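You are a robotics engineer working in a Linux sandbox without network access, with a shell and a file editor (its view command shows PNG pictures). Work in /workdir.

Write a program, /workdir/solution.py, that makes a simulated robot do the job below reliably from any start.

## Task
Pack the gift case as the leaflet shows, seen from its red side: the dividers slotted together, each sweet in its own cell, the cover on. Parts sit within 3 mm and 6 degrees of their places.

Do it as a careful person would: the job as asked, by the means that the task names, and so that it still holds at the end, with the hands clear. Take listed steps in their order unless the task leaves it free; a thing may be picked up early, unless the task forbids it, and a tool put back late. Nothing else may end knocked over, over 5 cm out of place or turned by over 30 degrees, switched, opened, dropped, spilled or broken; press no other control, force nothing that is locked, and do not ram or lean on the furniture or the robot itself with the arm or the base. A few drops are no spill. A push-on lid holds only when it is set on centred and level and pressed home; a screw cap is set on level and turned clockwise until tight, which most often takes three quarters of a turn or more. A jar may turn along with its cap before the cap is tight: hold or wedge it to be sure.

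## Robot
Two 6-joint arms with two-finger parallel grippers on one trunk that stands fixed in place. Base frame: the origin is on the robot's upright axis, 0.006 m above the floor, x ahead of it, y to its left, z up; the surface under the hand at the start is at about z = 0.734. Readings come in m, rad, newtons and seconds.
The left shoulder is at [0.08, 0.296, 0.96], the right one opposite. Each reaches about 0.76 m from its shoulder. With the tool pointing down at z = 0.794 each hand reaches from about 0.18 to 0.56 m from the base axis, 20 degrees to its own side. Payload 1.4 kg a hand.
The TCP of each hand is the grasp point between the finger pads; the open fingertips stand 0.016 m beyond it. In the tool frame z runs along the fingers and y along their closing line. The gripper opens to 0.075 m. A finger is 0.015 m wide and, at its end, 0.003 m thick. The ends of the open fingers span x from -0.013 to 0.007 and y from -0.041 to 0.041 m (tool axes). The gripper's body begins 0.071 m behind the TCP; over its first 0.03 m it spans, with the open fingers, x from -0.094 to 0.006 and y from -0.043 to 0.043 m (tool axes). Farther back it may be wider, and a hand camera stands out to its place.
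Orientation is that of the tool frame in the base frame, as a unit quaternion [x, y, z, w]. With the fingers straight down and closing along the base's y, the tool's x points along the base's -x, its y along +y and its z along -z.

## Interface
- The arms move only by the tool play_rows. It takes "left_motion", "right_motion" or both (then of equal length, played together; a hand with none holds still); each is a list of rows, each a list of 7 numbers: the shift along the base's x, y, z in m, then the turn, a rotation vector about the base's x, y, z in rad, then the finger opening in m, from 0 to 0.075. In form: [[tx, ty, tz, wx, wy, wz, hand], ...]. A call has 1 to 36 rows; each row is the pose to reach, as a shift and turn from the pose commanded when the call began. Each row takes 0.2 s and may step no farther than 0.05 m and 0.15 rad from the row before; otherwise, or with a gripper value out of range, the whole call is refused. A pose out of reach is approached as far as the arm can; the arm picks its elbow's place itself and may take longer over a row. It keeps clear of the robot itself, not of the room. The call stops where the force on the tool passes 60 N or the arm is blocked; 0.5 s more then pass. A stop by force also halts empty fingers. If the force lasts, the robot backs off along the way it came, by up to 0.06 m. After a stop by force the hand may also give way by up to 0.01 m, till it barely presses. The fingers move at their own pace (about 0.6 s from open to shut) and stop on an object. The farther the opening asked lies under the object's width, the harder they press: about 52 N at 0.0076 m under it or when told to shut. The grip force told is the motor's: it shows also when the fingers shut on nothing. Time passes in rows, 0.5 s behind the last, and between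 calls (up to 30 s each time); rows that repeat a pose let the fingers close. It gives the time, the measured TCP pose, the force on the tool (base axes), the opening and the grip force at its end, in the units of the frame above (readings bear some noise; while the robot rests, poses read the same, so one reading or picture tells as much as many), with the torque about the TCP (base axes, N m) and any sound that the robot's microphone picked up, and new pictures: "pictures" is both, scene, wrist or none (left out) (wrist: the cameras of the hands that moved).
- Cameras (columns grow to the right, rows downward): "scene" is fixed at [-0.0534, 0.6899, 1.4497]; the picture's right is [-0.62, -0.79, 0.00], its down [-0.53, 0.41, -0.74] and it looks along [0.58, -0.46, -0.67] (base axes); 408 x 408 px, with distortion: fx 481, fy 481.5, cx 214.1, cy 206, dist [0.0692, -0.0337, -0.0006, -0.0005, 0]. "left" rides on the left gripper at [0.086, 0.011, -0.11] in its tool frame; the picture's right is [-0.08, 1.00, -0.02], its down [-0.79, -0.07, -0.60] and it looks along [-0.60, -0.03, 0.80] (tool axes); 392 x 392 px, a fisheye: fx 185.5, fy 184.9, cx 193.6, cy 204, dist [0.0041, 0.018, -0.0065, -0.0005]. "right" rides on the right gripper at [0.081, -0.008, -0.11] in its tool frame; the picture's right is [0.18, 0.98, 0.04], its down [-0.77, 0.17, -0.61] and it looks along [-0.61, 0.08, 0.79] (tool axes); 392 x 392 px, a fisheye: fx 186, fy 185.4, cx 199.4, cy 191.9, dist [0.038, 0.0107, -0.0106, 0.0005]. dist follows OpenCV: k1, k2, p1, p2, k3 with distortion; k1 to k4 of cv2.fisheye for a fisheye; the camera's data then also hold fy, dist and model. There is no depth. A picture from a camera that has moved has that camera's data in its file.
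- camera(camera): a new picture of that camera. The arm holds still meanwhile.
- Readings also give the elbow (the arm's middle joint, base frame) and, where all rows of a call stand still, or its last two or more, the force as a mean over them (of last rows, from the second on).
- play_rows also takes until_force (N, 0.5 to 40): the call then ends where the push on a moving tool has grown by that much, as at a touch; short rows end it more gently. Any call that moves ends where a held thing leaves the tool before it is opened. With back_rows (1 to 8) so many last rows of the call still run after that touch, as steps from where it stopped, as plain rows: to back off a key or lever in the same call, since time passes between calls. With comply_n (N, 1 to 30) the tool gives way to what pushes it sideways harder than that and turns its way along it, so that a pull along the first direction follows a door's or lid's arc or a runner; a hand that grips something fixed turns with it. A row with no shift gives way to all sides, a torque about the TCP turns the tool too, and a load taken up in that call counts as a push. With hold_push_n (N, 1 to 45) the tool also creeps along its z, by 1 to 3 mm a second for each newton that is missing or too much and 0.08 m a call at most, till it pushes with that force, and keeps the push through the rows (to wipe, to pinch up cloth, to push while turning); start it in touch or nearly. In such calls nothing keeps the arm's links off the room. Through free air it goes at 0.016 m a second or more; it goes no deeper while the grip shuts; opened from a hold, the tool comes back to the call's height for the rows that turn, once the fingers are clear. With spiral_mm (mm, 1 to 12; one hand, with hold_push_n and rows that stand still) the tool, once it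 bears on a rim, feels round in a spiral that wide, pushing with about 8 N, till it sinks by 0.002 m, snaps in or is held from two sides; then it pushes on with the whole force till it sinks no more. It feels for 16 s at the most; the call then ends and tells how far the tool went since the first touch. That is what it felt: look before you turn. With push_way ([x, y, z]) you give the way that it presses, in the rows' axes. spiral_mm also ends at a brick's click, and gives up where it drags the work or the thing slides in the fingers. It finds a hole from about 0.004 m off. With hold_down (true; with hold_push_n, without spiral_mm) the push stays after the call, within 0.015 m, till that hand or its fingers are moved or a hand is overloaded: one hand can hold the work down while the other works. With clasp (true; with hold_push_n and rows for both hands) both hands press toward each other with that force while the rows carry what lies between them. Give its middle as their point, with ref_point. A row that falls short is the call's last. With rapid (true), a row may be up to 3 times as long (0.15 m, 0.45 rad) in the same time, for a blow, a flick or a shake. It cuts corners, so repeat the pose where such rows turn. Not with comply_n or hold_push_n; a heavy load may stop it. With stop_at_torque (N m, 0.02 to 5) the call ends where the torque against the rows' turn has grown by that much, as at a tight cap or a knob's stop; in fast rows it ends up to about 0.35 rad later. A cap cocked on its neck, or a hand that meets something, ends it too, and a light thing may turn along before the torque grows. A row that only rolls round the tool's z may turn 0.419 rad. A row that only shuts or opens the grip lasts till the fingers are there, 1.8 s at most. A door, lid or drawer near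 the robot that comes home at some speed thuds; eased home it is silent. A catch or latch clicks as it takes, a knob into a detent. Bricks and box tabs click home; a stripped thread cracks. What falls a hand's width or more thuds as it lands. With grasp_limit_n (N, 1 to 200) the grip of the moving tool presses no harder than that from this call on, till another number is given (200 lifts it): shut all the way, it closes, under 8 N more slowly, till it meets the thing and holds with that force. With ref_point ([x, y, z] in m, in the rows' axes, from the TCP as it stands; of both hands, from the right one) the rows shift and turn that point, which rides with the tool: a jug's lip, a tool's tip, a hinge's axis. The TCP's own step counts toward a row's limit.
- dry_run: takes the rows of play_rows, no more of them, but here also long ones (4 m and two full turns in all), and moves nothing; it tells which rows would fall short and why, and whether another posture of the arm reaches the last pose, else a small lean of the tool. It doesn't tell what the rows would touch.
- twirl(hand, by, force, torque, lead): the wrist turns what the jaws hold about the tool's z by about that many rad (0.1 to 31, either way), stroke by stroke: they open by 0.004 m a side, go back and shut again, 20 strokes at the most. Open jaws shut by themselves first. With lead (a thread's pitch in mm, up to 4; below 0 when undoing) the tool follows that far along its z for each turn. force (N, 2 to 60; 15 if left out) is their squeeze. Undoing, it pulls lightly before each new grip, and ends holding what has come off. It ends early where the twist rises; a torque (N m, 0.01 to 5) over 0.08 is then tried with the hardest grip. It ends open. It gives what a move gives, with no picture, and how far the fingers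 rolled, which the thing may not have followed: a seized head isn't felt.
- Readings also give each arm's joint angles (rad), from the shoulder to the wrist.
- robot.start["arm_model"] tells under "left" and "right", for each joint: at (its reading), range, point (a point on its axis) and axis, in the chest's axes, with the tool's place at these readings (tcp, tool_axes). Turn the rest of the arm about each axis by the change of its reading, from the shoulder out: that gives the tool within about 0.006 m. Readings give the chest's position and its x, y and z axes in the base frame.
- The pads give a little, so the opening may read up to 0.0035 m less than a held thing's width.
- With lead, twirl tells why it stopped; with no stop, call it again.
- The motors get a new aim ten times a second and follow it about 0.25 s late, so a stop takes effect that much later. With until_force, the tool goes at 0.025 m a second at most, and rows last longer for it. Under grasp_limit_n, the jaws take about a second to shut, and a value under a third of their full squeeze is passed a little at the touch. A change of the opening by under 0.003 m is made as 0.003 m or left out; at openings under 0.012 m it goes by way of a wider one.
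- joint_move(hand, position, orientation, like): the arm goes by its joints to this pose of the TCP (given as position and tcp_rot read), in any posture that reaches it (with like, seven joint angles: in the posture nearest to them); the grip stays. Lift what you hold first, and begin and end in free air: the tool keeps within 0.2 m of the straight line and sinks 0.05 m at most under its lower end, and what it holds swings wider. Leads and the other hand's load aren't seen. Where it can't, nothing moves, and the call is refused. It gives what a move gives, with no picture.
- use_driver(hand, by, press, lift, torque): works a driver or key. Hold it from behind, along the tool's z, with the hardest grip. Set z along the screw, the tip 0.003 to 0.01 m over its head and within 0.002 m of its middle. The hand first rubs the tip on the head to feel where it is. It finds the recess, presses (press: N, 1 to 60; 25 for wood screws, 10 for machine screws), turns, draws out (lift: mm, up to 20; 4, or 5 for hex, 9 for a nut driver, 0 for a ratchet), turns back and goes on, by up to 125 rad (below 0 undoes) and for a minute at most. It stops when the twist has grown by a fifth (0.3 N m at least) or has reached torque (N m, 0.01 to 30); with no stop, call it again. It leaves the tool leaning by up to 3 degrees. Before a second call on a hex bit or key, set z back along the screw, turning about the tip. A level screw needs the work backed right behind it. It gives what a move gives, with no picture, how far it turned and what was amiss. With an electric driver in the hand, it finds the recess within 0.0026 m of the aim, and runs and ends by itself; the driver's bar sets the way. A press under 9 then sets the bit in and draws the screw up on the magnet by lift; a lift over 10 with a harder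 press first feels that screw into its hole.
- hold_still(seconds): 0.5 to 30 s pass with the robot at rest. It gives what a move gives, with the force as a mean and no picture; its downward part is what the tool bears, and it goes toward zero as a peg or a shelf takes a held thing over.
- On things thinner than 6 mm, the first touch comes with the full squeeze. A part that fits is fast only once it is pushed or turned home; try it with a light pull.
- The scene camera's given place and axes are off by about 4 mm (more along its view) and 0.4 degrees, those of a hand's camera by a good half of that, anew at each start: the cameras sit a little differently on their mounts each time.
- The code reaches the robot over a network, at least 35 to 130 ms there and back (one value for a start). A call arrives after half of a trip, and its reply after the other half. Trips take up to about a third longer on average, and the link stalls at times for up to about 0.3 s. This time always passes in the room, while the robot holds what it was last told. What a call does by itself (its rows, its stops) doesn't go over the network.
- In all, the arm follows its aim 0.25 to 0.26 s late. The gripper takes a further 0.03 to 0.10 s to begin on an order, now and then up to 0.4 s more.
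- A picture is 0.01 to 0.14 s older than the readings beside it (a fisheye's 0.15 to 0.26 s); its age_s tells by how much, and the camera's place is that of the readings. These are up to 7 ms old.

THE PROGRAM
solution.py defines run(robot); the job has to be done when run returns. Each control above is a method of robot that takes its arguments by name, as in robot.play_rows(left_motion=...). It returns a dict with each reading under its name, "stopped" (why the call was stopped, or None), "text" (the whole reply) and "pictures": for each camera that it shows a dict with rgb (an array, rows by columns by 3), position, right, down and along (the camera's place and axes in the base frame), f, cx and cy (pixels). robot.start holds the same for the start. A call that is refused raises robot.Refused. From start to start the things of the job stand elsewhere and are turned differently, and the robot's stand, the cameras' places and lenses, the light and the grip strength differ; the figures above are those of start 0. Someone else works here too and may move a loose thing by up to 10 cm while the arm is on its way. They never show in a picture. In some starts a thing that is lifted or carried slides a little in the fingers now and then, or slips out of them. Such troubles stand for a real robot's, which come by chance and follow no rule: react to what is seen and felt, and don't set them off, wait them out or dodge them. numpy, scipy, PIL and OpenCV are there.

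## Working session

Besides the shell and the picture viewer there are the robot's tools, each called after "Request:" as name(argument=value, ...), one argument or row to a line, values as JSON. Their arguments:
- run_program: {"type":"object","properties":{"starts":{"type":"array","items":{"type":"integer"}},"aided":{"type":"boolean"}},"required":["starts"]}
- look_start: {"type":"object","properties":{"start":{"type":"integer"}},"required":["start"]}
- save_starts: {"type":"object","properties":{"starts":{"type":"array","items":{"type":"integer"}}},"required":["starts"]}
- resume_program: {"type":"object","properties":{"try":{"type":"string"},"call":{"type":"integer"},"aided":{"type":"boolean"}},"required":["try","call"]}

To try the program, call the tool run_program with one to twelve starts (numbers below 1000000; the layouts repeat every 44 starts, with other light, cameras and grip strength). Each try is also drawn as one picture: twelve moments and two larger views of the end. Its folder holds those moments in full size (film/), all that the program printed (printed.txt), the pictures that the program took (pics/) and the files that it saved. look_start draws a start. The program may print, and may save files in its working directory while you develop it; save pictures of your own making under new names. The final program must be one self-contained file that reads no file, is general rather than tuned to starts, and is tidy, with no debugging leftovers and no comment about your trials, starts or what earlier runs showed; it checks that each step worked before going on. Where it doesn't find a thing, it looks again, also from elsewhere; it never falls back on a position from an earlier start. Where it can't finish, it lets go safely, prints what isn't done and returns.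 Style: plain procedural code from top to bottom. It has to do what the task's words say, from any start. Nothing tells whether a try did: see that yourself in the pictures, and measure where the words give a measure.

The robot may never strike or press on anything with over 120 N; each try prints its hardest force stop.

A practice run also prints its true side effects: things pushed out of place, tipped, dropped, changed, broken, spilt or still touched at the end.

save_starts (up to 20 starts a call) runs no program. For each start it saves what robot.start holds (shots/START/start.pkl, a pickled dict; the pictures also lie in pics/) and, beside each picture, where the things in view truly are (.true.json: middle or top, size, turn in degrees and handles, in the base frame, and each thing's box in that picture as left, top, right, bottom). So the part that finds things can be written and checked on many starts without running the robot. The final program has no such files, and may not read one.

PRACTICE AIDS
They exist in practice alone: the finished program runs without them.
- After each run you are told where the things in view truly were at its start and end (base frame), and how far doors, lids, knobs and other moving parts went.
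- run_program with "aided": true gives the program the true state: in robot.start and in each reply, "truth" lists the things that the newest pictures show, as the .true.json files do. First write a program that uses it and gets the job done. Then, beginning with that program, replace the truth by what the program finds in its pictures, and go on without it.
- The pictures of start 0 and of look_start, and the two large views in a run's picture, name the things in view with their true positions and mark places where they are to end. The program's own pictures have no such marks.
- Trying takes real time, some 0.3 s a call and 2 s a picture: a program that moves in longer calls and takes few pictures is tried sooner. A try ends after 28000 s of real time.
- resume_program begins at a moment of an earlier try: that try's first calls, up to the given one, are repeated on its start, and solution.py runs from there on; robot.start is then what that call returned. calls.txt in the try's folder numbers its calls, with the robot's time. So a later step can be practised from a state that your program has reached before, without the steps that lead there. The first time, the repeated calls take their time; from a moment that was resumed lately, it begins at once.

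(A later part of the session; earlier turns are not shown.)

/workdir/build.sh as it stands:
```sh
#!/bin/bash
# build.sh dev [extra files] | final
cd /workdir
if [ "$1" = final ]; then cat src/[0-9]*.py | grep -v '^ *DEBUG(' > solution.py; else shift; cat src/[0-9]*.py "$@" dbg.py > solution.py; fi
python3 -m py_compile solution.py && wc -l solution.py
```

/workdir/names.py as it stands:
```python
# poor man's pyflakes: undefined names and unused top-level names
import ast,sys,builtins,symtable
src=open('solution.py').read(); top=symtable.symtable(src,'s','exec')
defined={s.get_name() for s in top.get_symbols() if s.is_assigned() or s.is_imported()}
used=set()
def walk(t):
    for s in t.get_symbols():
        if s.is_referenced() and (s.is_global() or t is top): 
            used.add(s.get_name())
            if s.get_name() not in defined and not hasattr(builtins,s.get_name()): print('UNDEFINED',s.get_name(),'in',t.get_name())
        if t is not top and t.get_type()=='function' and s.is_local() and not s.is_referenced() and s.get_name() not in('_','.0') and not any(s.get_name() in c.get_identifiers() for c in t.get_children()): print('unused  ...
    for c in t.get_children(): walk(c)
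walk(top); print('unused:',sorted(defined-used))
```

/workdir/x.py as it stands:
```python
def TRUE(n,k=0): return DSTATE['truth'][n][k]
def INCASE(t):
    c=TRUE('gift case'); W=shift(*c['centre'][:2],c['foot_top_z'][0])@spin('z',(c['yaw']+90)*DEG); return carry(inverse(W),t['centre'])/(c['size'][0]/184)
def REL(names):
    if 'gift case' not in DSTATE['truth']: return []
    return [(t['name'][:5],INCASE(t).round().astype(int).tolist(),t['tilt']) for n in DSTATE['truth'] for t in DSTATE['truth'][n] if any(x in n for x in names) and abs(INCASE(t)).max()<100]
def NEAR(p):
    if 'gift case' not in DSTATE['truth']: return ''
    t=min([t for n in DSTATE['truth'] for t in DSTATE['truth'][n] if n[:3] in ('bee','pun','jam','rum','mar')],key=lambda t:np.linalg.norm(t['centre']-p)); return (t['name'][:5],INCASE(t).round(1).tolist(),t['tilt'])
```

Request:
run_program(
  starts=[34,20,0,2],
  aided=true,
)

```text
start 34: the program ran to its end; ended at 1427 s after 1245 calls; force stops 0; side effects: none; picture: runs/041_start34/film.png
truly, at the start (base frame, m): green divider middle [0.374, -0.379, 0.755], turned -76.0 degrees; gold divider middle [0.436, -0.364, 0.755], turned -76.0 degrees; green divider middle [0.405, -0.371, 0.755], turned -76.0 degrees; gold divider middle [0.466, -0.356, 0.755], turned -76.0 degrees; beehive sweet middle [0.578, 0.238, 0.758], turned -119.0 degrees; punch cake middle [0.588, 0.134, 0.757], turned 138.0 degrees; jam biscuit middle [0.509, 0.23, 0.755], turned 29.0 degrees; rum ball middle [0.639, 0.155, 0.758], turned -43.0 degrees; marzipan dome middle [0.663, 0.111, 0.757], turned 77.0 degrees; punch cake middle [0.487, 0.159, 0.757], turned 103.0 degrees; jam biscuit middle [0.525, 0.084, 0.755], turned 50.0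 degrees; rum ball middle [0.637, 0.269, 0.758], turned 26.0 degrees; beehive sweet middle [0.552, 0.187, 0.758], turned -85.0 degrees; clear cover middle [0.63, -0.348, 0.763], turned -90.0 degrees; divider rack middle [0.42, -0.367, 0.745], turned -76.0 degrees; gift case middle [0.549, -0.113, 0.753], turned -93.0 degrees
truly, at the end (base frame, m): green divider middle [0.374, -0.379, 0.755], turned -76.0 degrees; gold divider middle [0.436, -0.364, 0.755], turned -76.0 degrees; green divider middle [0.405, -0.371, 0.755], turned -76.0 degrees; gold divider middle [0.466, -0.356, 0.755], turned -76.0 degrees; beehive sweet middle [0.599, 0.217, 0.758], turned -118.0 degrees; punch cake middle [0.589, 0.135, 0.757], turned 139.0 degrees; jam biscuit middle [0.509, 0.23, 0.755], turned 30.0 degrees; rum ball middle [0.639, 0.155, 0.758], turned -43.0 degrees; marzipan dome middle [0.664, 0.111, 0.757], turned 77.0 degrees; punch cake middle [0.488, 0.16, 0.757], turned 103.0 degrees; jam biscuit middle [0.524, 0.083, 0.755], turned 50.0 degrees; rum ball middle [0.637, 0.269, 0.758], turned 26.0 degrees; beehive sweet middle [0.552, 0.187, 0.758], turned -85.0 degrees; clear cover middle [0.63, -0.348, 0.763], turned -90.0 degrees; sweets tray middle [0.573, 0.175, 0.743], turned -84.0 degrees; leaflet middle [0.887, 0.1, 0.871], turned -91.0 degrees

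start 20: the program ran to its end; ended at 1135 s after 953 calls; force stops 0; side effects: none; picture: runs/041_start20/film.png
truly, at the start (base frame, m): green divider middle [0.353, -0.297, 0.745], turned -89.0 degrees; gold divider middle [0.409, -0.296, 0.745], turned -89.0 degrees; green divider middle [0.381, -0.296, 0.745], turned -89.0 degrees; gold divider middle [0.437, -0.295, 0.745], turned -89.0 degrees; beehive sweet middle [0.554, 0.279, 0.749], turned -80.0 degrees; punch cake middle [0.497, 0.173, 0.747], turned 172.0 degrees; jam biscuit middle [0.402, 0.307, 0.745], turned -15.0 degrees; rum ball middle [0.546, 0.204, 0.748], turned 143.0 degrees; marzipan dome middle [0.456, 0.315, 0.748], turned 38.0 degrees; punch cake middle [0.452, 0.236, 0.747], turned -47.0 degrees; jam biscuit middle [0.395, 0.198, 0.745], turned 105.0 degrees; rum ball middle [0.391, 0.246, 0.748], turned -149.0 degrees; beehive sweet middle [0.45, 0.165, 0.749], turned -13.0 degrees; clear cover middle [0.553, -0.323, 0.752], turned -92.0 degrees; gift case middle [0.466, -0.061, 0.743], turned -90.0 degrees; divider rack middle [0.395, -0.296, 0.736], turned -89.0 degrees
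truly, at the end (base frame, m): green divider middle [0.353, -0.297, 0.745], turned -89.0 degrees; gold divider middle [0.409, -0.296, 0.745], turned -89.0 degrees; green divider middle [0.381, -0.296, 0.745], turned -89.0 degrees; gold divider middle [0.437, -0.295, 0.745], turned -89.0 degrees; beehive sweet middle [0.554, 0.279, 0.749], turned -80.0 degrees; punch cake middle [0.477, 0.205, 0.747], turned 173.0 degrees; jam biscuit middle [0.402, 0.307, 0.745], turned -15.0 degrees; rum ball middle [0.546, 0.204, 0.748], turned 143.0 degrees; marzipan dome middle [0.456, 0.315, 0.748], turned 39.0 degrees; punch cake middle [0.452, 0.237, 0.747], turned -47.0 degrees; jam biscuit middle [0.395, 0.198, 0.745], turned 106.0 degrees; rum ball middle [0.391, 0.246, 0.748], turned -149.0 degrees; beehive sweet middle [0.45, 0.165, 0.749], turned -13.0 degrees; clear cover middle [0.553, -0.323, 0.752], turned -92.0 degrees; sweets tray middle [0.467, 0.241, 0.735], turned -99.0 degrees; divider rack middle [0.395, -0.296, 0.736], turned -89.0 degrees

start 0: the program ran to its end; ended at 1564 s after 1381 calls; force stops 0; side effects: none; picture: runs/041_start0/film.png
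truly, at the start (base frame, m): green divider middle [0.441, -0.13, 0.749], turned -83.0 degrees; gold divider middle [0.499, -0.123, 0.749], turned -83.0 degrees; green divider middle [0.47, -0.126, 0.749], turned -83.0 degrees; gold divider middle [0.528, -0.119, 0.749], turned -83.0 degrees; beehive sweet middle [0.296, 0.398, 0.752], turned 42.0 degrees; punch cake middle [0.481, 0.285, 0.751], turned 52.0 degrees; jam biscuit middle [0.392, 0.391, 0.749], turned -2.0 degrees; rum ball middle [0.312, 0.263, 0.752], turned 33.0 degrees; marzipan dome middle [0.342, 0.325, 0.752], turned 34.0 degrees; punch cake middle [0.37, 0.273, 0.751], turned -133.0 degrees; jam biscuit middle [0.454, 0.346, 0.749], turned 59.0 degrees; rum ball middle [0.458, 0.414, 0.752], turned 134.0 degrees; beehive sweet middle [0.402, 0.335, 0.752], turned 142.0 degrees; clear cover middle [0.68, -0.239, 0.756], turned 86.0 degrees; sweets tray middle [0.389, 0.344, 0.738], turned -82.0 degrees; divider rack middle [0.484, -0.125, 0.74], turned -83.0 degrees
truly, at the end (base frame, m): green divider middle [0.441, -0.13, 0.749], turned -83.0 degrees; gold divider middle [0.499, -0.123, 0.749], turned -83.0 degrees; green divider middle [0.47, -0.126, 0.749], turned -83.0 degrees; gold divider middle [0.528, -0.119, 0.749], turned -83.0 degrees; beehive sweet middle [0.296, 0.398, 0.752], turned 42.0 degrees; punch cake middle [0.482, 0.284, 0.751], turned 47.0 degrees; jam biscuit middle [0.392, 0.391, 0.749], turned -1.0 degrees; rum ball middle [0.312, 0.263, 0.752], turned 33.0 degrees; marzipan dome middle [0.342, 0.325, 0.752], turned 34.0 degrees; punch cake middle [0.37, 0.274, 0.751], turned -134.0 degrees; jam biscuit middle [0.452, 0.346, 0.749], turned 59.0 degrees; rum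 ball middle [0.458, 0.414, 0.752], turned 134.0 degrees; beehive sweet middle [0.402, 0.335, 0.752], turned 142.0 degrees; clear cover middle [0.68, -0.239, 0.756], turned 86.0 degrees; sweets tray middle [0.389, 0.344, 0.738], turned -82.0 degrees; gift case middle [0.545, 0.088, 0.747], turned -84.0 degrees

start 2: the program ran to its end; ended at 1421 s after 1294 calls; force stops 0; side effects: none; picture: runs/041_start2/film.png
truly, at the start (base frame, m): green divider middle [0.507, -0.271, 0.763], turned -82.0 degrees; gold divider middle [0.565, -0.263, 0.763], turned -82.0 degrees; green divider middle [0.536, -0.267, 0.763], turned -82.0 degrees; gold divider middle [0.594, -0.259, 0.763], turned -82.0 degrees; beehive sweet middle [0.477, 0.352, 0.766], turned 151.0 degrees; punch cake middle [0.606, 0.236, 0.765], turned -104.0 degrees; jam biscuit middle [0.545, 0.218, 0.763], turned -140.0 degrees; rum ball middle [0.444, 0.274, 0.766], turned 42.0 degrees; marzipan dome middle [0.402, 0.301, 0.765], turned 70.0 degrees; punch cake middle [0.533, 0.353, 0.765], turned -147.0 degrees; jam biscuit middle [0.46, 0.19, 0.763], turned -79.0 degrees; rum ball middle [0.552, 0.309, 0.766], turned 77.0 degrees; beehive sweet middle [0.511, 0.254, 0.766], turned -147.0 degrees; clear cover middle [0.727, -0.235, 0.771], turned -90.0 degrees; sweets tray middle [0.505, 0.279, 0.751], turned -65.0 degrees; divider rack middle [0.551, -0.265, 0.753], turned -82.0 degrees
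truly, at the end (base frame, m): green divider middle [0.507, -0.271, 0.763], turned -82.0 degrees; gold divider middle [0.565, -0.263, 0.763], turned -82.0 degrees; green divider middle [0.536, -0.267, 0.763], turned -82.0 degrees; gold divider middle [0.594, -0.259, 0.763], turned -82.0 degrees; beehive sweet middle [0.478, 0.352, 0.766], turned 151.0 degrees; punch cake middle [0.609, 0.237, 0.765], turned -106.0 degrees; jam biscuit middle [0.546, 0.219, 0.763], turned -142.0 degrees; rum ball middle [0.444, 0.274, 0.766], turned 42.0 degrees; marzipan dome middle [0.402, 0.302, 0.765], turned 71.0 degrees; punch cake middle [0.533, 0.352, 0.765], turned -148.0 degrees; jam biscuit middle [0.46, 0.19, 0.763], turned -79.0 degrees; rum ball middle [0.552, 0.309, 0.766], turned 77.0 degrees; beehive sweet middle [0.511, 0.254, 0.766], turned -147.0 degrees; clear cover middle [0.727, -0.235, 0.771], turned -90.0 degrees; sweets tray middle [0.505, 0.279, 0.751], turned -65.0 degrees; gift case middle [0.583, 0.016, 0.761], turned -86.0 degrees
```

```bash
cd /workdir && cat runs/041_start*/o.txt | sed 's/ 1\// /g'
```

```text
{'kind': 11} 33.8:0.4 34.1:0.7 2/33.1:0.8 34.4:0.9 33.4:0.7 33.4:0.9 33.8:1.4 33.8:0.8 34.1:0.2 34.1:0.9 2/33.1:0.4 34.4:0.9 33.4:0.8 33.4:0.6 33.8:0.6 2/34.1:0.6 34.1:0.6 34.1:0.7 2/33.4:0.6 33.4:0.7 33.8:0.3 33.8:0.2 33.8:1.1 2/33.1:1.1 34.1:0.8
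{'kind': 11} 2/33.4:0.9 33.4:1.6 33.7:0.6 33.7:0.3 33.7:0.8 34.1:0.2 34.1:0.6 2/33.1:0.9 2/33.4:0.3 33.4:1.0 33.7:0.9 33.7:0.6 3/33.1:0.6 2/33.1:0.0 34.4:0.7 2/33.4:0.5 33.4:0.8 33.7:0.2 3/33.1:0.6 2/33.1:0.5 3/33.4:0.7 33.4:0.3 2/33.7:1.1 3/33.1:0.5 34.1:0.6
{'kind': 12} 2/34.4:2.6 34.8:1.0 34.8:0.1 34.8:0.7 34.8:0.2 3/34.4:2.7 2/34.8:1.2 34.8:0.4 34.8:0.9 3/34.4:3.0 2/34.8:1.4 34.8:0.6 3/34.4:2.2 2/34.8:1.0 34.8:0.4 34.8:0.5 34.8:0.5 35.1:0.2 3/34.4:2.4 2/34.8:1.3 34.8:1.2 34.8:0.5 3/34.4:2.3 2/34.8:1.5 34.8:0.8
{'kind': 12} 35.1:1.7 35.4:1.5 35.7:0.2 35.1:2.4 35.4:1.8 35.4:1.3 35.1:2.9 35.4:1.6 35.4:0.8 35.1:2.5 35.4:1.4 35.4:1.0 35.1:2.1 35.4:1.6 35.4:1.4 35.1:2.3 35.4:1.7 35.4:1.0 35.1:2.5 35.4:1.8 35.4:0.6 35.1:2.5 35.4:1.2 35.4:1.2 35.1:2.6
{'kind': 14} 34.3:1.6 34.3:0.5 34.8:0.7 35.1:1.5 34.3:1.4 34.3:1.5 34.8:0.6 35.1:1.1 34.3:1.4 34.3:1.4 34.8:1.0 34.0:2.1 34.3:1.1 34.8:1.3 35.1:1.0 34.3:1.9 34.3:1.7 34.8:1.4 35.1:0.4 34.3:2.1 34.3:1.6 34.8:1.4 35.1:1.2 34.3:2.1 34.3:1.4
{'kind': 11} 33.7:1.0 33.9:0.6 2/33.3:0.9 34.1:0.6 2/33.5:0.2 33.7:0.7 33.7:0.3 33.7:0.5 33.9:1.0 2/33.0:1.0 34.1:0.4 2/33.5:0.4 33.7:1.0 33.7:0.5 33.7:0.3 33.9:0.1 33.9:0.3 34.1:0.1 34.1:0.8 34.1:0.5 2/33.5:0.8 33.7:0.5 33.7:0.4 2/33.9:0.6 33.9:0.7
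{'kind': 11} 34.1:0.5 34.1:0.6 2/33.5:0.1 33.7:1.0 2/33.7:0.9 33.9:0.5 33.9:0.3 34.1:1.0 2/33.5:0.8 33.5:1.0 33.7:0.3 33.7:0.5 33.7:0.8 33.9:0.6 33.9:0.7 34.1:0.7 34.4:0.8 4/32.8:1.0 2/33.9:0.5 34.1:0.4 34.1:0.2 34.4:0.5 33.5:0.5 33.7:0.4 33.7:0.7
{'kind': 12} 35.0:1.9 35.2:1.1 35.5:0.8 34.8:2.2 35.2:2.1 35.5:1.2 35.5:0.6 34.8:1.9 35.2:1.1 35.5:0.4 2/35.0:1.9 35.2:1.3 35.5:1.3 35.5:0.2 35.0:2.2 35.2:1.7 35.5:1.3 35.5:0.3 34.8:2.2 35.2:1.2 35.5:1.1 2/34.8:2.5 35.2:1.3 35.5:0.6 35.5:0.8
{'kind': 12} 34.8:1.7 35.0:0.9 35.0:0.3 2/34.6:2.5 34.8:1.2 35.0:0.7 2/34.6:2.5 34.8:1.3 35.0:0.3 2/34.6:2.6 34.8:1.4 35.0:0.7 35.0:0.4 2/34.6:2.3 34.8:1.0 3/34.6:3.1 34.8:0.9 35.0:1.1 35.0:0.1 2/34.6:2.5 34.8:0.7 35.0:0.4 2/34.6:3.3 34.8:1.3 34.8:0.7
{'kind': 14} 34.1:1.6 34.6:1.0 34.6:1.3 34.8:0.5 34.8:0.7 34.1:2.3 34.4:1.2 34.6:0.6 34.8:0.3 2/34.1:1.6 34.4:0.8 34.6:0.9 34.8:0.6 34.8:0.8 34.1:1.1 34.4:0.8 34.6:1.0 34.8:0.5 34.8:0.3 34.1:1.4 34.4:1.4 34.6:1.0 34.8:0.4 2/34.1:1.3 34.4:1.6
{'kind': 11} 34.0:0.5 34.4:0.6 34.4:0.7 34.4:0.8 33.4:1.0 33.7:0.7 33.7:0.2 34.0:0.4 34.0:0.6 34.4:0.4 34.4:0.3 34.4:0.6 33.4:1.0 33.7:0.5 33.7:0.4 34.0:0.3 34.0:0.7 34.4:0.3 34.4:0.6 34.4:0.2 33.4:0.9 33.7:0.4 33.7:0.8 34.0:0.6 34.0:0.7
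{'kind': 12} 2/34.5:2.8 34.9:1.3 34.9:0.6 2/34.5:3.1 34.9:2.0 34.9:0.1 2/34.5:2.4 34.9:1.2 34.9:0.0 2/34.5:2.1 34.9:1.1 34.9:0.3 35.2:0.5 2/34.5:2.5 34.9:1.3 2/34.5:2.9 34.9:1.2 34.9:0.5 35.2:0.5 2/34.5:1.9 34.9:1.1 34.9:0.4 35.2:0.9 2/34.5:2.4 34.9:1.5
{'kind': 12} 35.5:2.3 35.5:1.3 35.2:2.8 35.5:1.9 35.2:2.4 35.5:1.3 35.2:3.1 35.5:1.9 35.2:3.1 35.5:1.9 35.2:3.1 35.5:1.8 35.2:3.2 35.5:1.3 35.2:3.3 35.5:1.8 35.2:3.3 35.5:1.8 35.8:0.7 35.2:2.8 35.5:1.3 35.2:3.1 35.5:1.2 35.2:3.6 35.5:1.6
{'kind': 14} 34.5:0.9 34.8:1.0 35.1:0.6 34.3:1.7 34.5:1.2 34.8:0.7 35.1:1.0 34.3:1.5 34.5:2.4 34.8:1.4 35.1:1.1 34.3:1.6 34.5:1.4 34.8:1.2 34.8:1.2 34.3:1.4 34.5:1.2 34.8:1.4 34.8:1.1 34.3:2.4 34.5:1.0 34.8:1.7 34.8:0.4 34.3:2.2 34.5:1.3
{'kind': 11} 34.0:0.7 34.1:0.9 34.1:0.2 34.3:0.8 33.6:0.9 33.8:1.6 34.0:1.0 34.0:0.6 34.1:0.9 34.3:1.0 34.3:0.9 33.6:0.6 33.8:1.0 34.0:1.4 34.0:0.6 34.1:0.6 34.3:0.8 34.3:0.5 33.6:1.1 33.8:1.5 34.0:0.9 34.1:1.1 34.1:0.3 34.3:1.0 33.6:1.0
{'kind': 11} 33.7:0.9 33.7:0.4 33.9:0.9 34.0:0.8 34.0:0.5 34.2:1.3 33.6:1.5 33.7:1.3 33.7:0.7 33.9:0.5 34.0:1.6 34.0:0.5 34.2:0.4 34.2:0.6 33.6:1.4 33.7:1.1 33.9:1.0 33.9:0.7 34.0:0.7 34.0:0.8 34.2:1.0 33.6:0.7 33.7:0.7 33.7:0.8 33.9:0.6
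{'kind': 12} 3/34.4:2.7 34.6:1.6 3/34.4:3.0 2/34.6:1.5 34.8:0.8 35.0:0.5 3/34.4:2.9 34.6:1.4 34.8:0.9 3/34.4:2.8 34.6:1.2 34.8:0.6 35.0:0.4 3/34.4:2.7 34.6:1.1 34.8:0.3 35.0:0.2 3/34.4:3.3 34.6:1.0 34.8:1.1 3/34.4:3.1 34.6:1.5 34.8:1.0 35.0:0.5 3/34.4:2.9
{'kind': 12} 35.0:3.0 35.2:1.6 35.4:0.8 35.6:0.7 35.0:3.0 35.4:1.6 35.4:0.5 2/35.0:3.4 35.4:1.9 35.4:1.5 2/35.0:2.4 35.4:1.8 35.4:0.7 35.6:0.5 35.0:2.8 35.4:1.1 35.4:0.5 35.6:0.7 35.0:2.9 35.4:1.9 35.4:0.5 35.6:0.4 35.0:2.8 35.4:1.3 35.4:0.4
{'kind': 14} 34.6:1.4 34.8:1.3 35.0:0.7 34.2:1.9 34.4:1.3 34.6:1.6 34.8:0.5 35.0:1.2 34.2:1.3 34.4:0.9 34.6:1.2 34.8:0.9 34.2:1.9 34.4:1.5 34.6:1.4 34.8:0.8 35.0:0.9 34.2:1.9 34.4:1.3 34.6:0.9 34.8:1.1 34.2:1.6 34.4:1.3 34.6:0.8 34.8:1.0
```

```bash
cd /workdir && ./build.sh dev x.py && python3 names.py | grep -v "unused local"; wc -l src/*
```

```text
1801 solution.py
unused: []
    6 src/00_head.py
  171 src/10_geometry.py
  143 src/20_models.py
  184 src/30_edges.py
  125 src/40_estimate.py
  215 src/50_motion.py
  118 src/60_search.py
  142 src/65_survey.py
  266 src/70_dividers.py
  210 src/80_sweets.py
  133 src/85_cover.py
   43 src/90_run.py
 1756 total
```

```bash
cd /workdir && cat src/00_head.py src/50_motion.py src/90_run.py
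```

```text
import cv2
import numpy as np
from scipy.optimize import linear_sum_assignment
from scipy.spatial import ConvexHull
from scipy.spatial.transform import Rotation

# ---------------------------------------------------------------- moving and looking

# How far a joint's aim may lead it without moving it (rad), and the torque that it gives for more lead (N m / rad).
FRICTION = np.array([0.003, 0.008, 0.008, 0.008, 0.004, 0.004])
JOINT_STIFFNESS = np.array([80, 80, 80, 10, 10, 10])
FINGER_STEP = 3 * MM


class Trouble(Exception):
    """A step could not be done."""


def rows_of(arm, poses):
    aim = arm["aim"]
    turns = turn_vector(poses[:, :3, :3] @ aim[:3, :3].T)
    return np.c_[poses[:, :3, 3] - aim[:3, 3], turns, np.full(len(poses), arm["opening"])].tolist()


def mean_squeeze(job, hand):
    """The grip's force, as a mean of readings."""
    readings = []
    for _ in range(5):
        note_readings(job, job["robot"].hold_still(seconds=0.5))
        readings.append(job[hand]["squeeze"])
    DEBUG(job, "squeeze", job[hand]["width"] / mm(job), readings)
    return np.mean(readings)


def play(job, hand, path, opening=None, **options):
    """Moves a hand through these joint readings, one row each. Tells whether it got to the end."""
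    arm, links = job[hand], job[hand]["links"]
    low = np.maximum(links["low"], [-9, -9, links["crank"] + 0.1, -9, -9, -9])
    run_up = np.linspace(aimed_joints(job, hand), path[0], int(abs(path[0] - aimed_joints(job, hand)).max() / 0.02) + 2)[1:-1]
    poses = tool_at(links, np.clip(np.r_[run_up, path, path[-1:]], low + 0.003, links["high"] - 0.003))
    arm["opening"] = arm["opening"] if opening is None else min(opening, 0.075)
    for part in np.array_split(poses, (len(poses) + 35) // 36):
        reply = job["robot"].play_rows(**{hand + "_motion": rows_of(arm, part)}, **options)
        note_readings(job, reply)
        DEBUG(job, hand, reply, part[-1])
        arm["aim"] = part[-1]
        arm["holding"] = arm["holding"] and (arm["squeeze"] > 0.35 or mean_squeeze(job, hand) > 0.17) and arm["width"] > 1 * MM
        if reply["stopped"] or "out of reach" in reply["text"]:
            for halted in HANDS if reply["stopped"] else [hand]:
                job[halted].update(aim=read_pose(reply, halted), synced=False)
            rest = path[abs(path - arm["joints"]).max(1).argmin() + 1:]
            false_alarm = arm["holding"] and "left the tool" in reply["text"]
            return false_alarm and (len(rest) == 0 or play(job, hand, rest, **options))
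    return True


def aimed_joints(job, hand):
    return joints_for(job[hand]["links"], job[hand]["aim"])[0]


def aimed_pose(job, hand):
    return tool_pose(job, hand, aimed_joints(job, hand))


def between(A, B, step):
    """Poses along the straight way from A to B, at most a step apart."""
    way, spun = B[:3, 3] - A[:3, 3], turn_vector(B[:3, :3] @ A[:3, :3].T)
    count = int(max(np.linalg.norm(way), 0.3 * np.linalg.norm(spun)) / step) + 1
    share = np.arange(1, count + 1)[:, None] / count
    return pose(turn(share * spun) @ A[:3, :3], A[:3, 3] + share * way)


def glide(job, hand, targets, step=0.012, **options):
    """Moves the tool along straight lines through the target poses."""
    corners = [aimed_pose(job, hand), *targets]
    poses = np.concatenate([between(A, B, step) for A, B in zip(corners, corners[1:])])
    return play(job, hand, joints_at(job, hand, poses)[0], **options)


def ease(job, hand, target):
    """Goes on slowly to a pose, leading the joints by as much as they trail now."""
    lead = aimed_joints(job, hand) - job[hand]["joints"]
    return play(job, hand, joints_at(job, hand, between(tool_pose(job, hand), target, 0.004))[0] + lead)


def rise(job, hand, height, step=0.006):
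    return glide(job, hand, [shift(z=height) @ tool_pose(job, hand)], step)


def grip(job, hand, opening, rows=4, **options):
    """Opens or shuts the fingers with the arm at rest."""
    play(job, hand, np.tile(aimed_joints(job, hand), (rows, 1)), opening, **options)


def seize(job, hand, force, thinnest, thickest):
    """Shuts the fingers, and tells whether they came to rest on something of the expected thickness."""
    grip(job, hand, 0, 8, grasp_limit_n=force)
    job[hand]["holding"] = thinnest < job[hand]["width"] < thickest
    return job[hand]["holding"]


def pinch(job, hand, width, wide):
    """Grips a frail thing with the last of the fingers' smallest step, where they are slowest, and tighter if need be.

    Only part of that step is asked for: it is made in full, and the motor doesn't press on to get there.
    """
    for opening in width - np.arange(7) * 0.4 * MM:
        grip(job, hand, opening + FINGER_STEP, 1)
        grip(job, hand, job[hand]["width"] - 0.7 * FINGER_STEP, 1)
        if mean_squeeze(job, hand) > 0.42:
            job[hand]["holding"] = True
            return True
        grip(job, hand, wide, 1)
    return False


def slacken(job, hand):
    """Takes the strain out of the joints."""
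    joints = job[hand]["joints"]
    play(job, hand, np.linspace(aimed_joints(job, hand), np.clip(aimed_joints(job, hand), joints - FRICTION, joints + FRICTION), 3))


def let_go(job, hand, opening):
    """Opens the fingers and draws them up."""
    job[hand].update(holding=False, load=[])
    grip(job, hand, opening)
    rise(job, hand, 0.05)


def travel(job, hand, target, **options):
    """Swings the arm by its joints, through free air, without sinking on the way."""
    arm = job[hand]
    if not arm["synced"]:
        here = tool_at(arm["links"], arm["joints"])
        try:
            note_readings(job, job["robot"].joint_move(
                hand=hand, position=here[:3, 3].tolist(), orientation=Rotation.from_matrix(here[:3, :3]).as_quat().tolist(),
                like=np.insert(arm["joints"], 2, 0).tolist()))
            arm["aim"], arm["synced"] = here, True
        except job["robot"].Refused:
            pass
    first, last = aimed_joints(job, hand), joints_at(job, hand, target)[0]
    sketch = tool_at(arm["links"], np.linspace(first, last, 11))
    count = int(15 * np.linalg.norm(to_six(inverse(sketch[:-1]) @ sketch[1:]) / np.repeat([0.042, 0.13], 3), axis=1).max()) + 2
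    share = np.arange(1, count + 1) / count
    share = share ** 2 * (3 - 2 * share)
    path = first + share[:, None] * (last - first)
    poses = tool_at(arm["links"], path)
    poses[:, 2, 3] = np.maximum(poses[:, 2, 3], np.interp(share, [0, 1], sketch[[0, -1], 2, 3]))
    raised, room = joints_for(arm["links"], poses)
    return play(job, hand, np.where(room[:, None] > 0, raised, path), **options)


def steer(job, hand, target, limits, tries=5):
    """Works the soft joints toward a pose until the tool is within so much of it, sideways, upward and in its turn."""
    for attempt in range(tries + 1):
        tool = tool_pose(job, hand)
        off = target[:3, 3] - tool[:3, 3]
        errors = np.hypot(*off[:2]), abs(off[2]), np.linalg.norm(to_six(inverse(tool) @ target)[3:])
        if np.all(np.less(errors, limits)):
            return True
        wanted = joints_at(job, hand, target)[0]
        lead = np.clip(aimed_joints(job, hand) - wanted + 0.8 * (wanted - job[hand]["joints"]), -0.035, 0.035)
        if attempt == tries or not play(job, hand, (wanted + lead)[None]):
            return False


def look(job, hand):
    """A new picture from a hand's camera."""
    arm = job[hand]
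    view = prepare(job["robot"].camera(camera=hand)["pictures"][hand], arm["mount"], arm["width"])
    view.update(hand=hand, joints=arm["joints"])
    DEBUG(job, view)
    return view


def park(job, hand):
    side = 1 if hand == "left" else -1
    spot = shift(0.25, 0.45 * side, 1.0) @ pointing(0.5 * side)
    if np.linalg.norm((tool_pose(job, hand) - spot)[:3, 3]) > 0.03:
        travel(job, hand, spot)


def make_way(job, hand):
    job["working"] = hand
    park(job, "left" if hand == "right" else "right")


def viewpoint(job, hand, point, distance, swing, least_slant):
    """The tool pose within reach from which the camera looks most steeply at a point, clear of the fingers."""
    way = point - job[hand]["links"]["root"]
    slant, turned = (a.ravel() for a in np.meshgrid(np.arange(least_slant, 57, 4) * DEG, swing * np.array([1, 0.5, 0])))
    yaw = np.arctan2(way[1], way[0]) + turned
    eye = point + distance * np.c_[-np.sin(slant) * np.cos(yaw), -np.sin(slant) * np.sin(yaw), np.cos(slant)]
    tools = shift(*eye.T) @ pointing(yaw, slant - 12 * DEG) @ shift(*-job[hand]["mount"][:3, 3])
    room = joints_at(job, hand, tools)[1]
    if room.max() < 0.004 and distance < 0.5:
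        return viewpoint(job, hand, point, distance + 0.04, swing, least_slant)
    return tools[np.argmin(slant - np.abs(turned) - 1000 * np.minimum(room, 0.004))]


def past_load(job, view):
    """The view without the pixels that the thing in the hand takes up."""
    arm, hidden = job[view["hand"]], np.zeros(view["free"].shape, np.uint8)
    for corners in arm["load"]:
        paint(hidden, view, carry(inverse(arm["mount"]), corners))
    return dict(view, free=view["free"] * (1 - cv2.dilate(hidden, np.ones((5, 5), np.uint8))))


def fit_held(job, view, model, held, stiffness):
    """Fits a thing that is in or near the fingers; its poses are in tool axes."""
    mount, size = job[view["hand"]]["mount"], mm(job) / MM
    expected = inverse(mount) @ held
    expected[:3, 3] /= size
    loose = np.linalg.inv(np.linalg.inv(stiffness) + depth_doubt(model, expected))
    fit = fit_pose(view, model, expected, loose)
    DEBUG(job, view, fit, expected, "held")
    seen = expected @ from_six(np.linalg.solve(stiffness, loose @ to_six(inverse(expected) @ fit["pose"])))
    return dict(fit, pose=mount @ pose(seen[:3, :3], seen[:3, 3] * size))


# ---------------------------------------------------------------- the job

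def pack_row(job, row):
    """Fills a row, beginning at the end away from the loose sweets."""
    tray = np.mean([sweet["point"] for sweet in job["sweets"]], 0)
    for column in sorted(range(3), key=lambda column: -np.linalg.norm(cell_point(job, (row, column)) - tray)):
        pack_sweet(job, (row, column), 1.7 * MM)


def check_packing(job):
    """Looks once more at all that later steps may have disturbed, and sets it right."""
    for number, (material, _) in enumerate(DIVIDER_SEATS):
        if material == GOLD:
            pack_divider(job, number)
    for cell in np.ndindex(3, 3):
        pack_sweet(job, cell, 2.3 * MM)


def set_down(job, hand):
    """Lowers whatever a hand still holds until it touches, and lets go."""
    if job[hand]["holding"]:
        drop = tool_pose(job, hand)[2, 3] - job["state"][SLOT["table"]] - 0.025
        glide(job, hand, [shift(z=-drop) @ tool_pose(job, hand)], 0.004, until_force=5)
        let_go(job, hand, job[hand]["width"] + 0.012)


def run(robot):
    job = begin(robot)
    steps = [("finding the parts", survey, ())]
    steps += [(f"{'green' if seat[0] == GREEN else 'gold'} divider", pack_divider, (number,)) for number, seat in enumerate(DIVIDER_SEATS)]
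    steps += [(f"{name} row of sweets", pack_row, (row,)) for row, name in ((2, "back"), (1, "middle"), (0, "front"))]
    steps += [("last check of the packing", check_packing, ()), ("cover", put_cover, ())]
    for done, (_, step, arguments) in enumerate(steps):
        DEBUG(job, "STEP", _)
        try:
            step(job, *arguments)
        except (Trouble, robot.Refused) as trouble:
            print(f"Stopped: {trouble}. Not done: {', '.join(name for name, _, _ in steps[done:])}.")
            break
    for hand in HANDS:
        set_down(job, hand)
        park(job, hand)
    DEBUG(job, "END", REL([""]))
```

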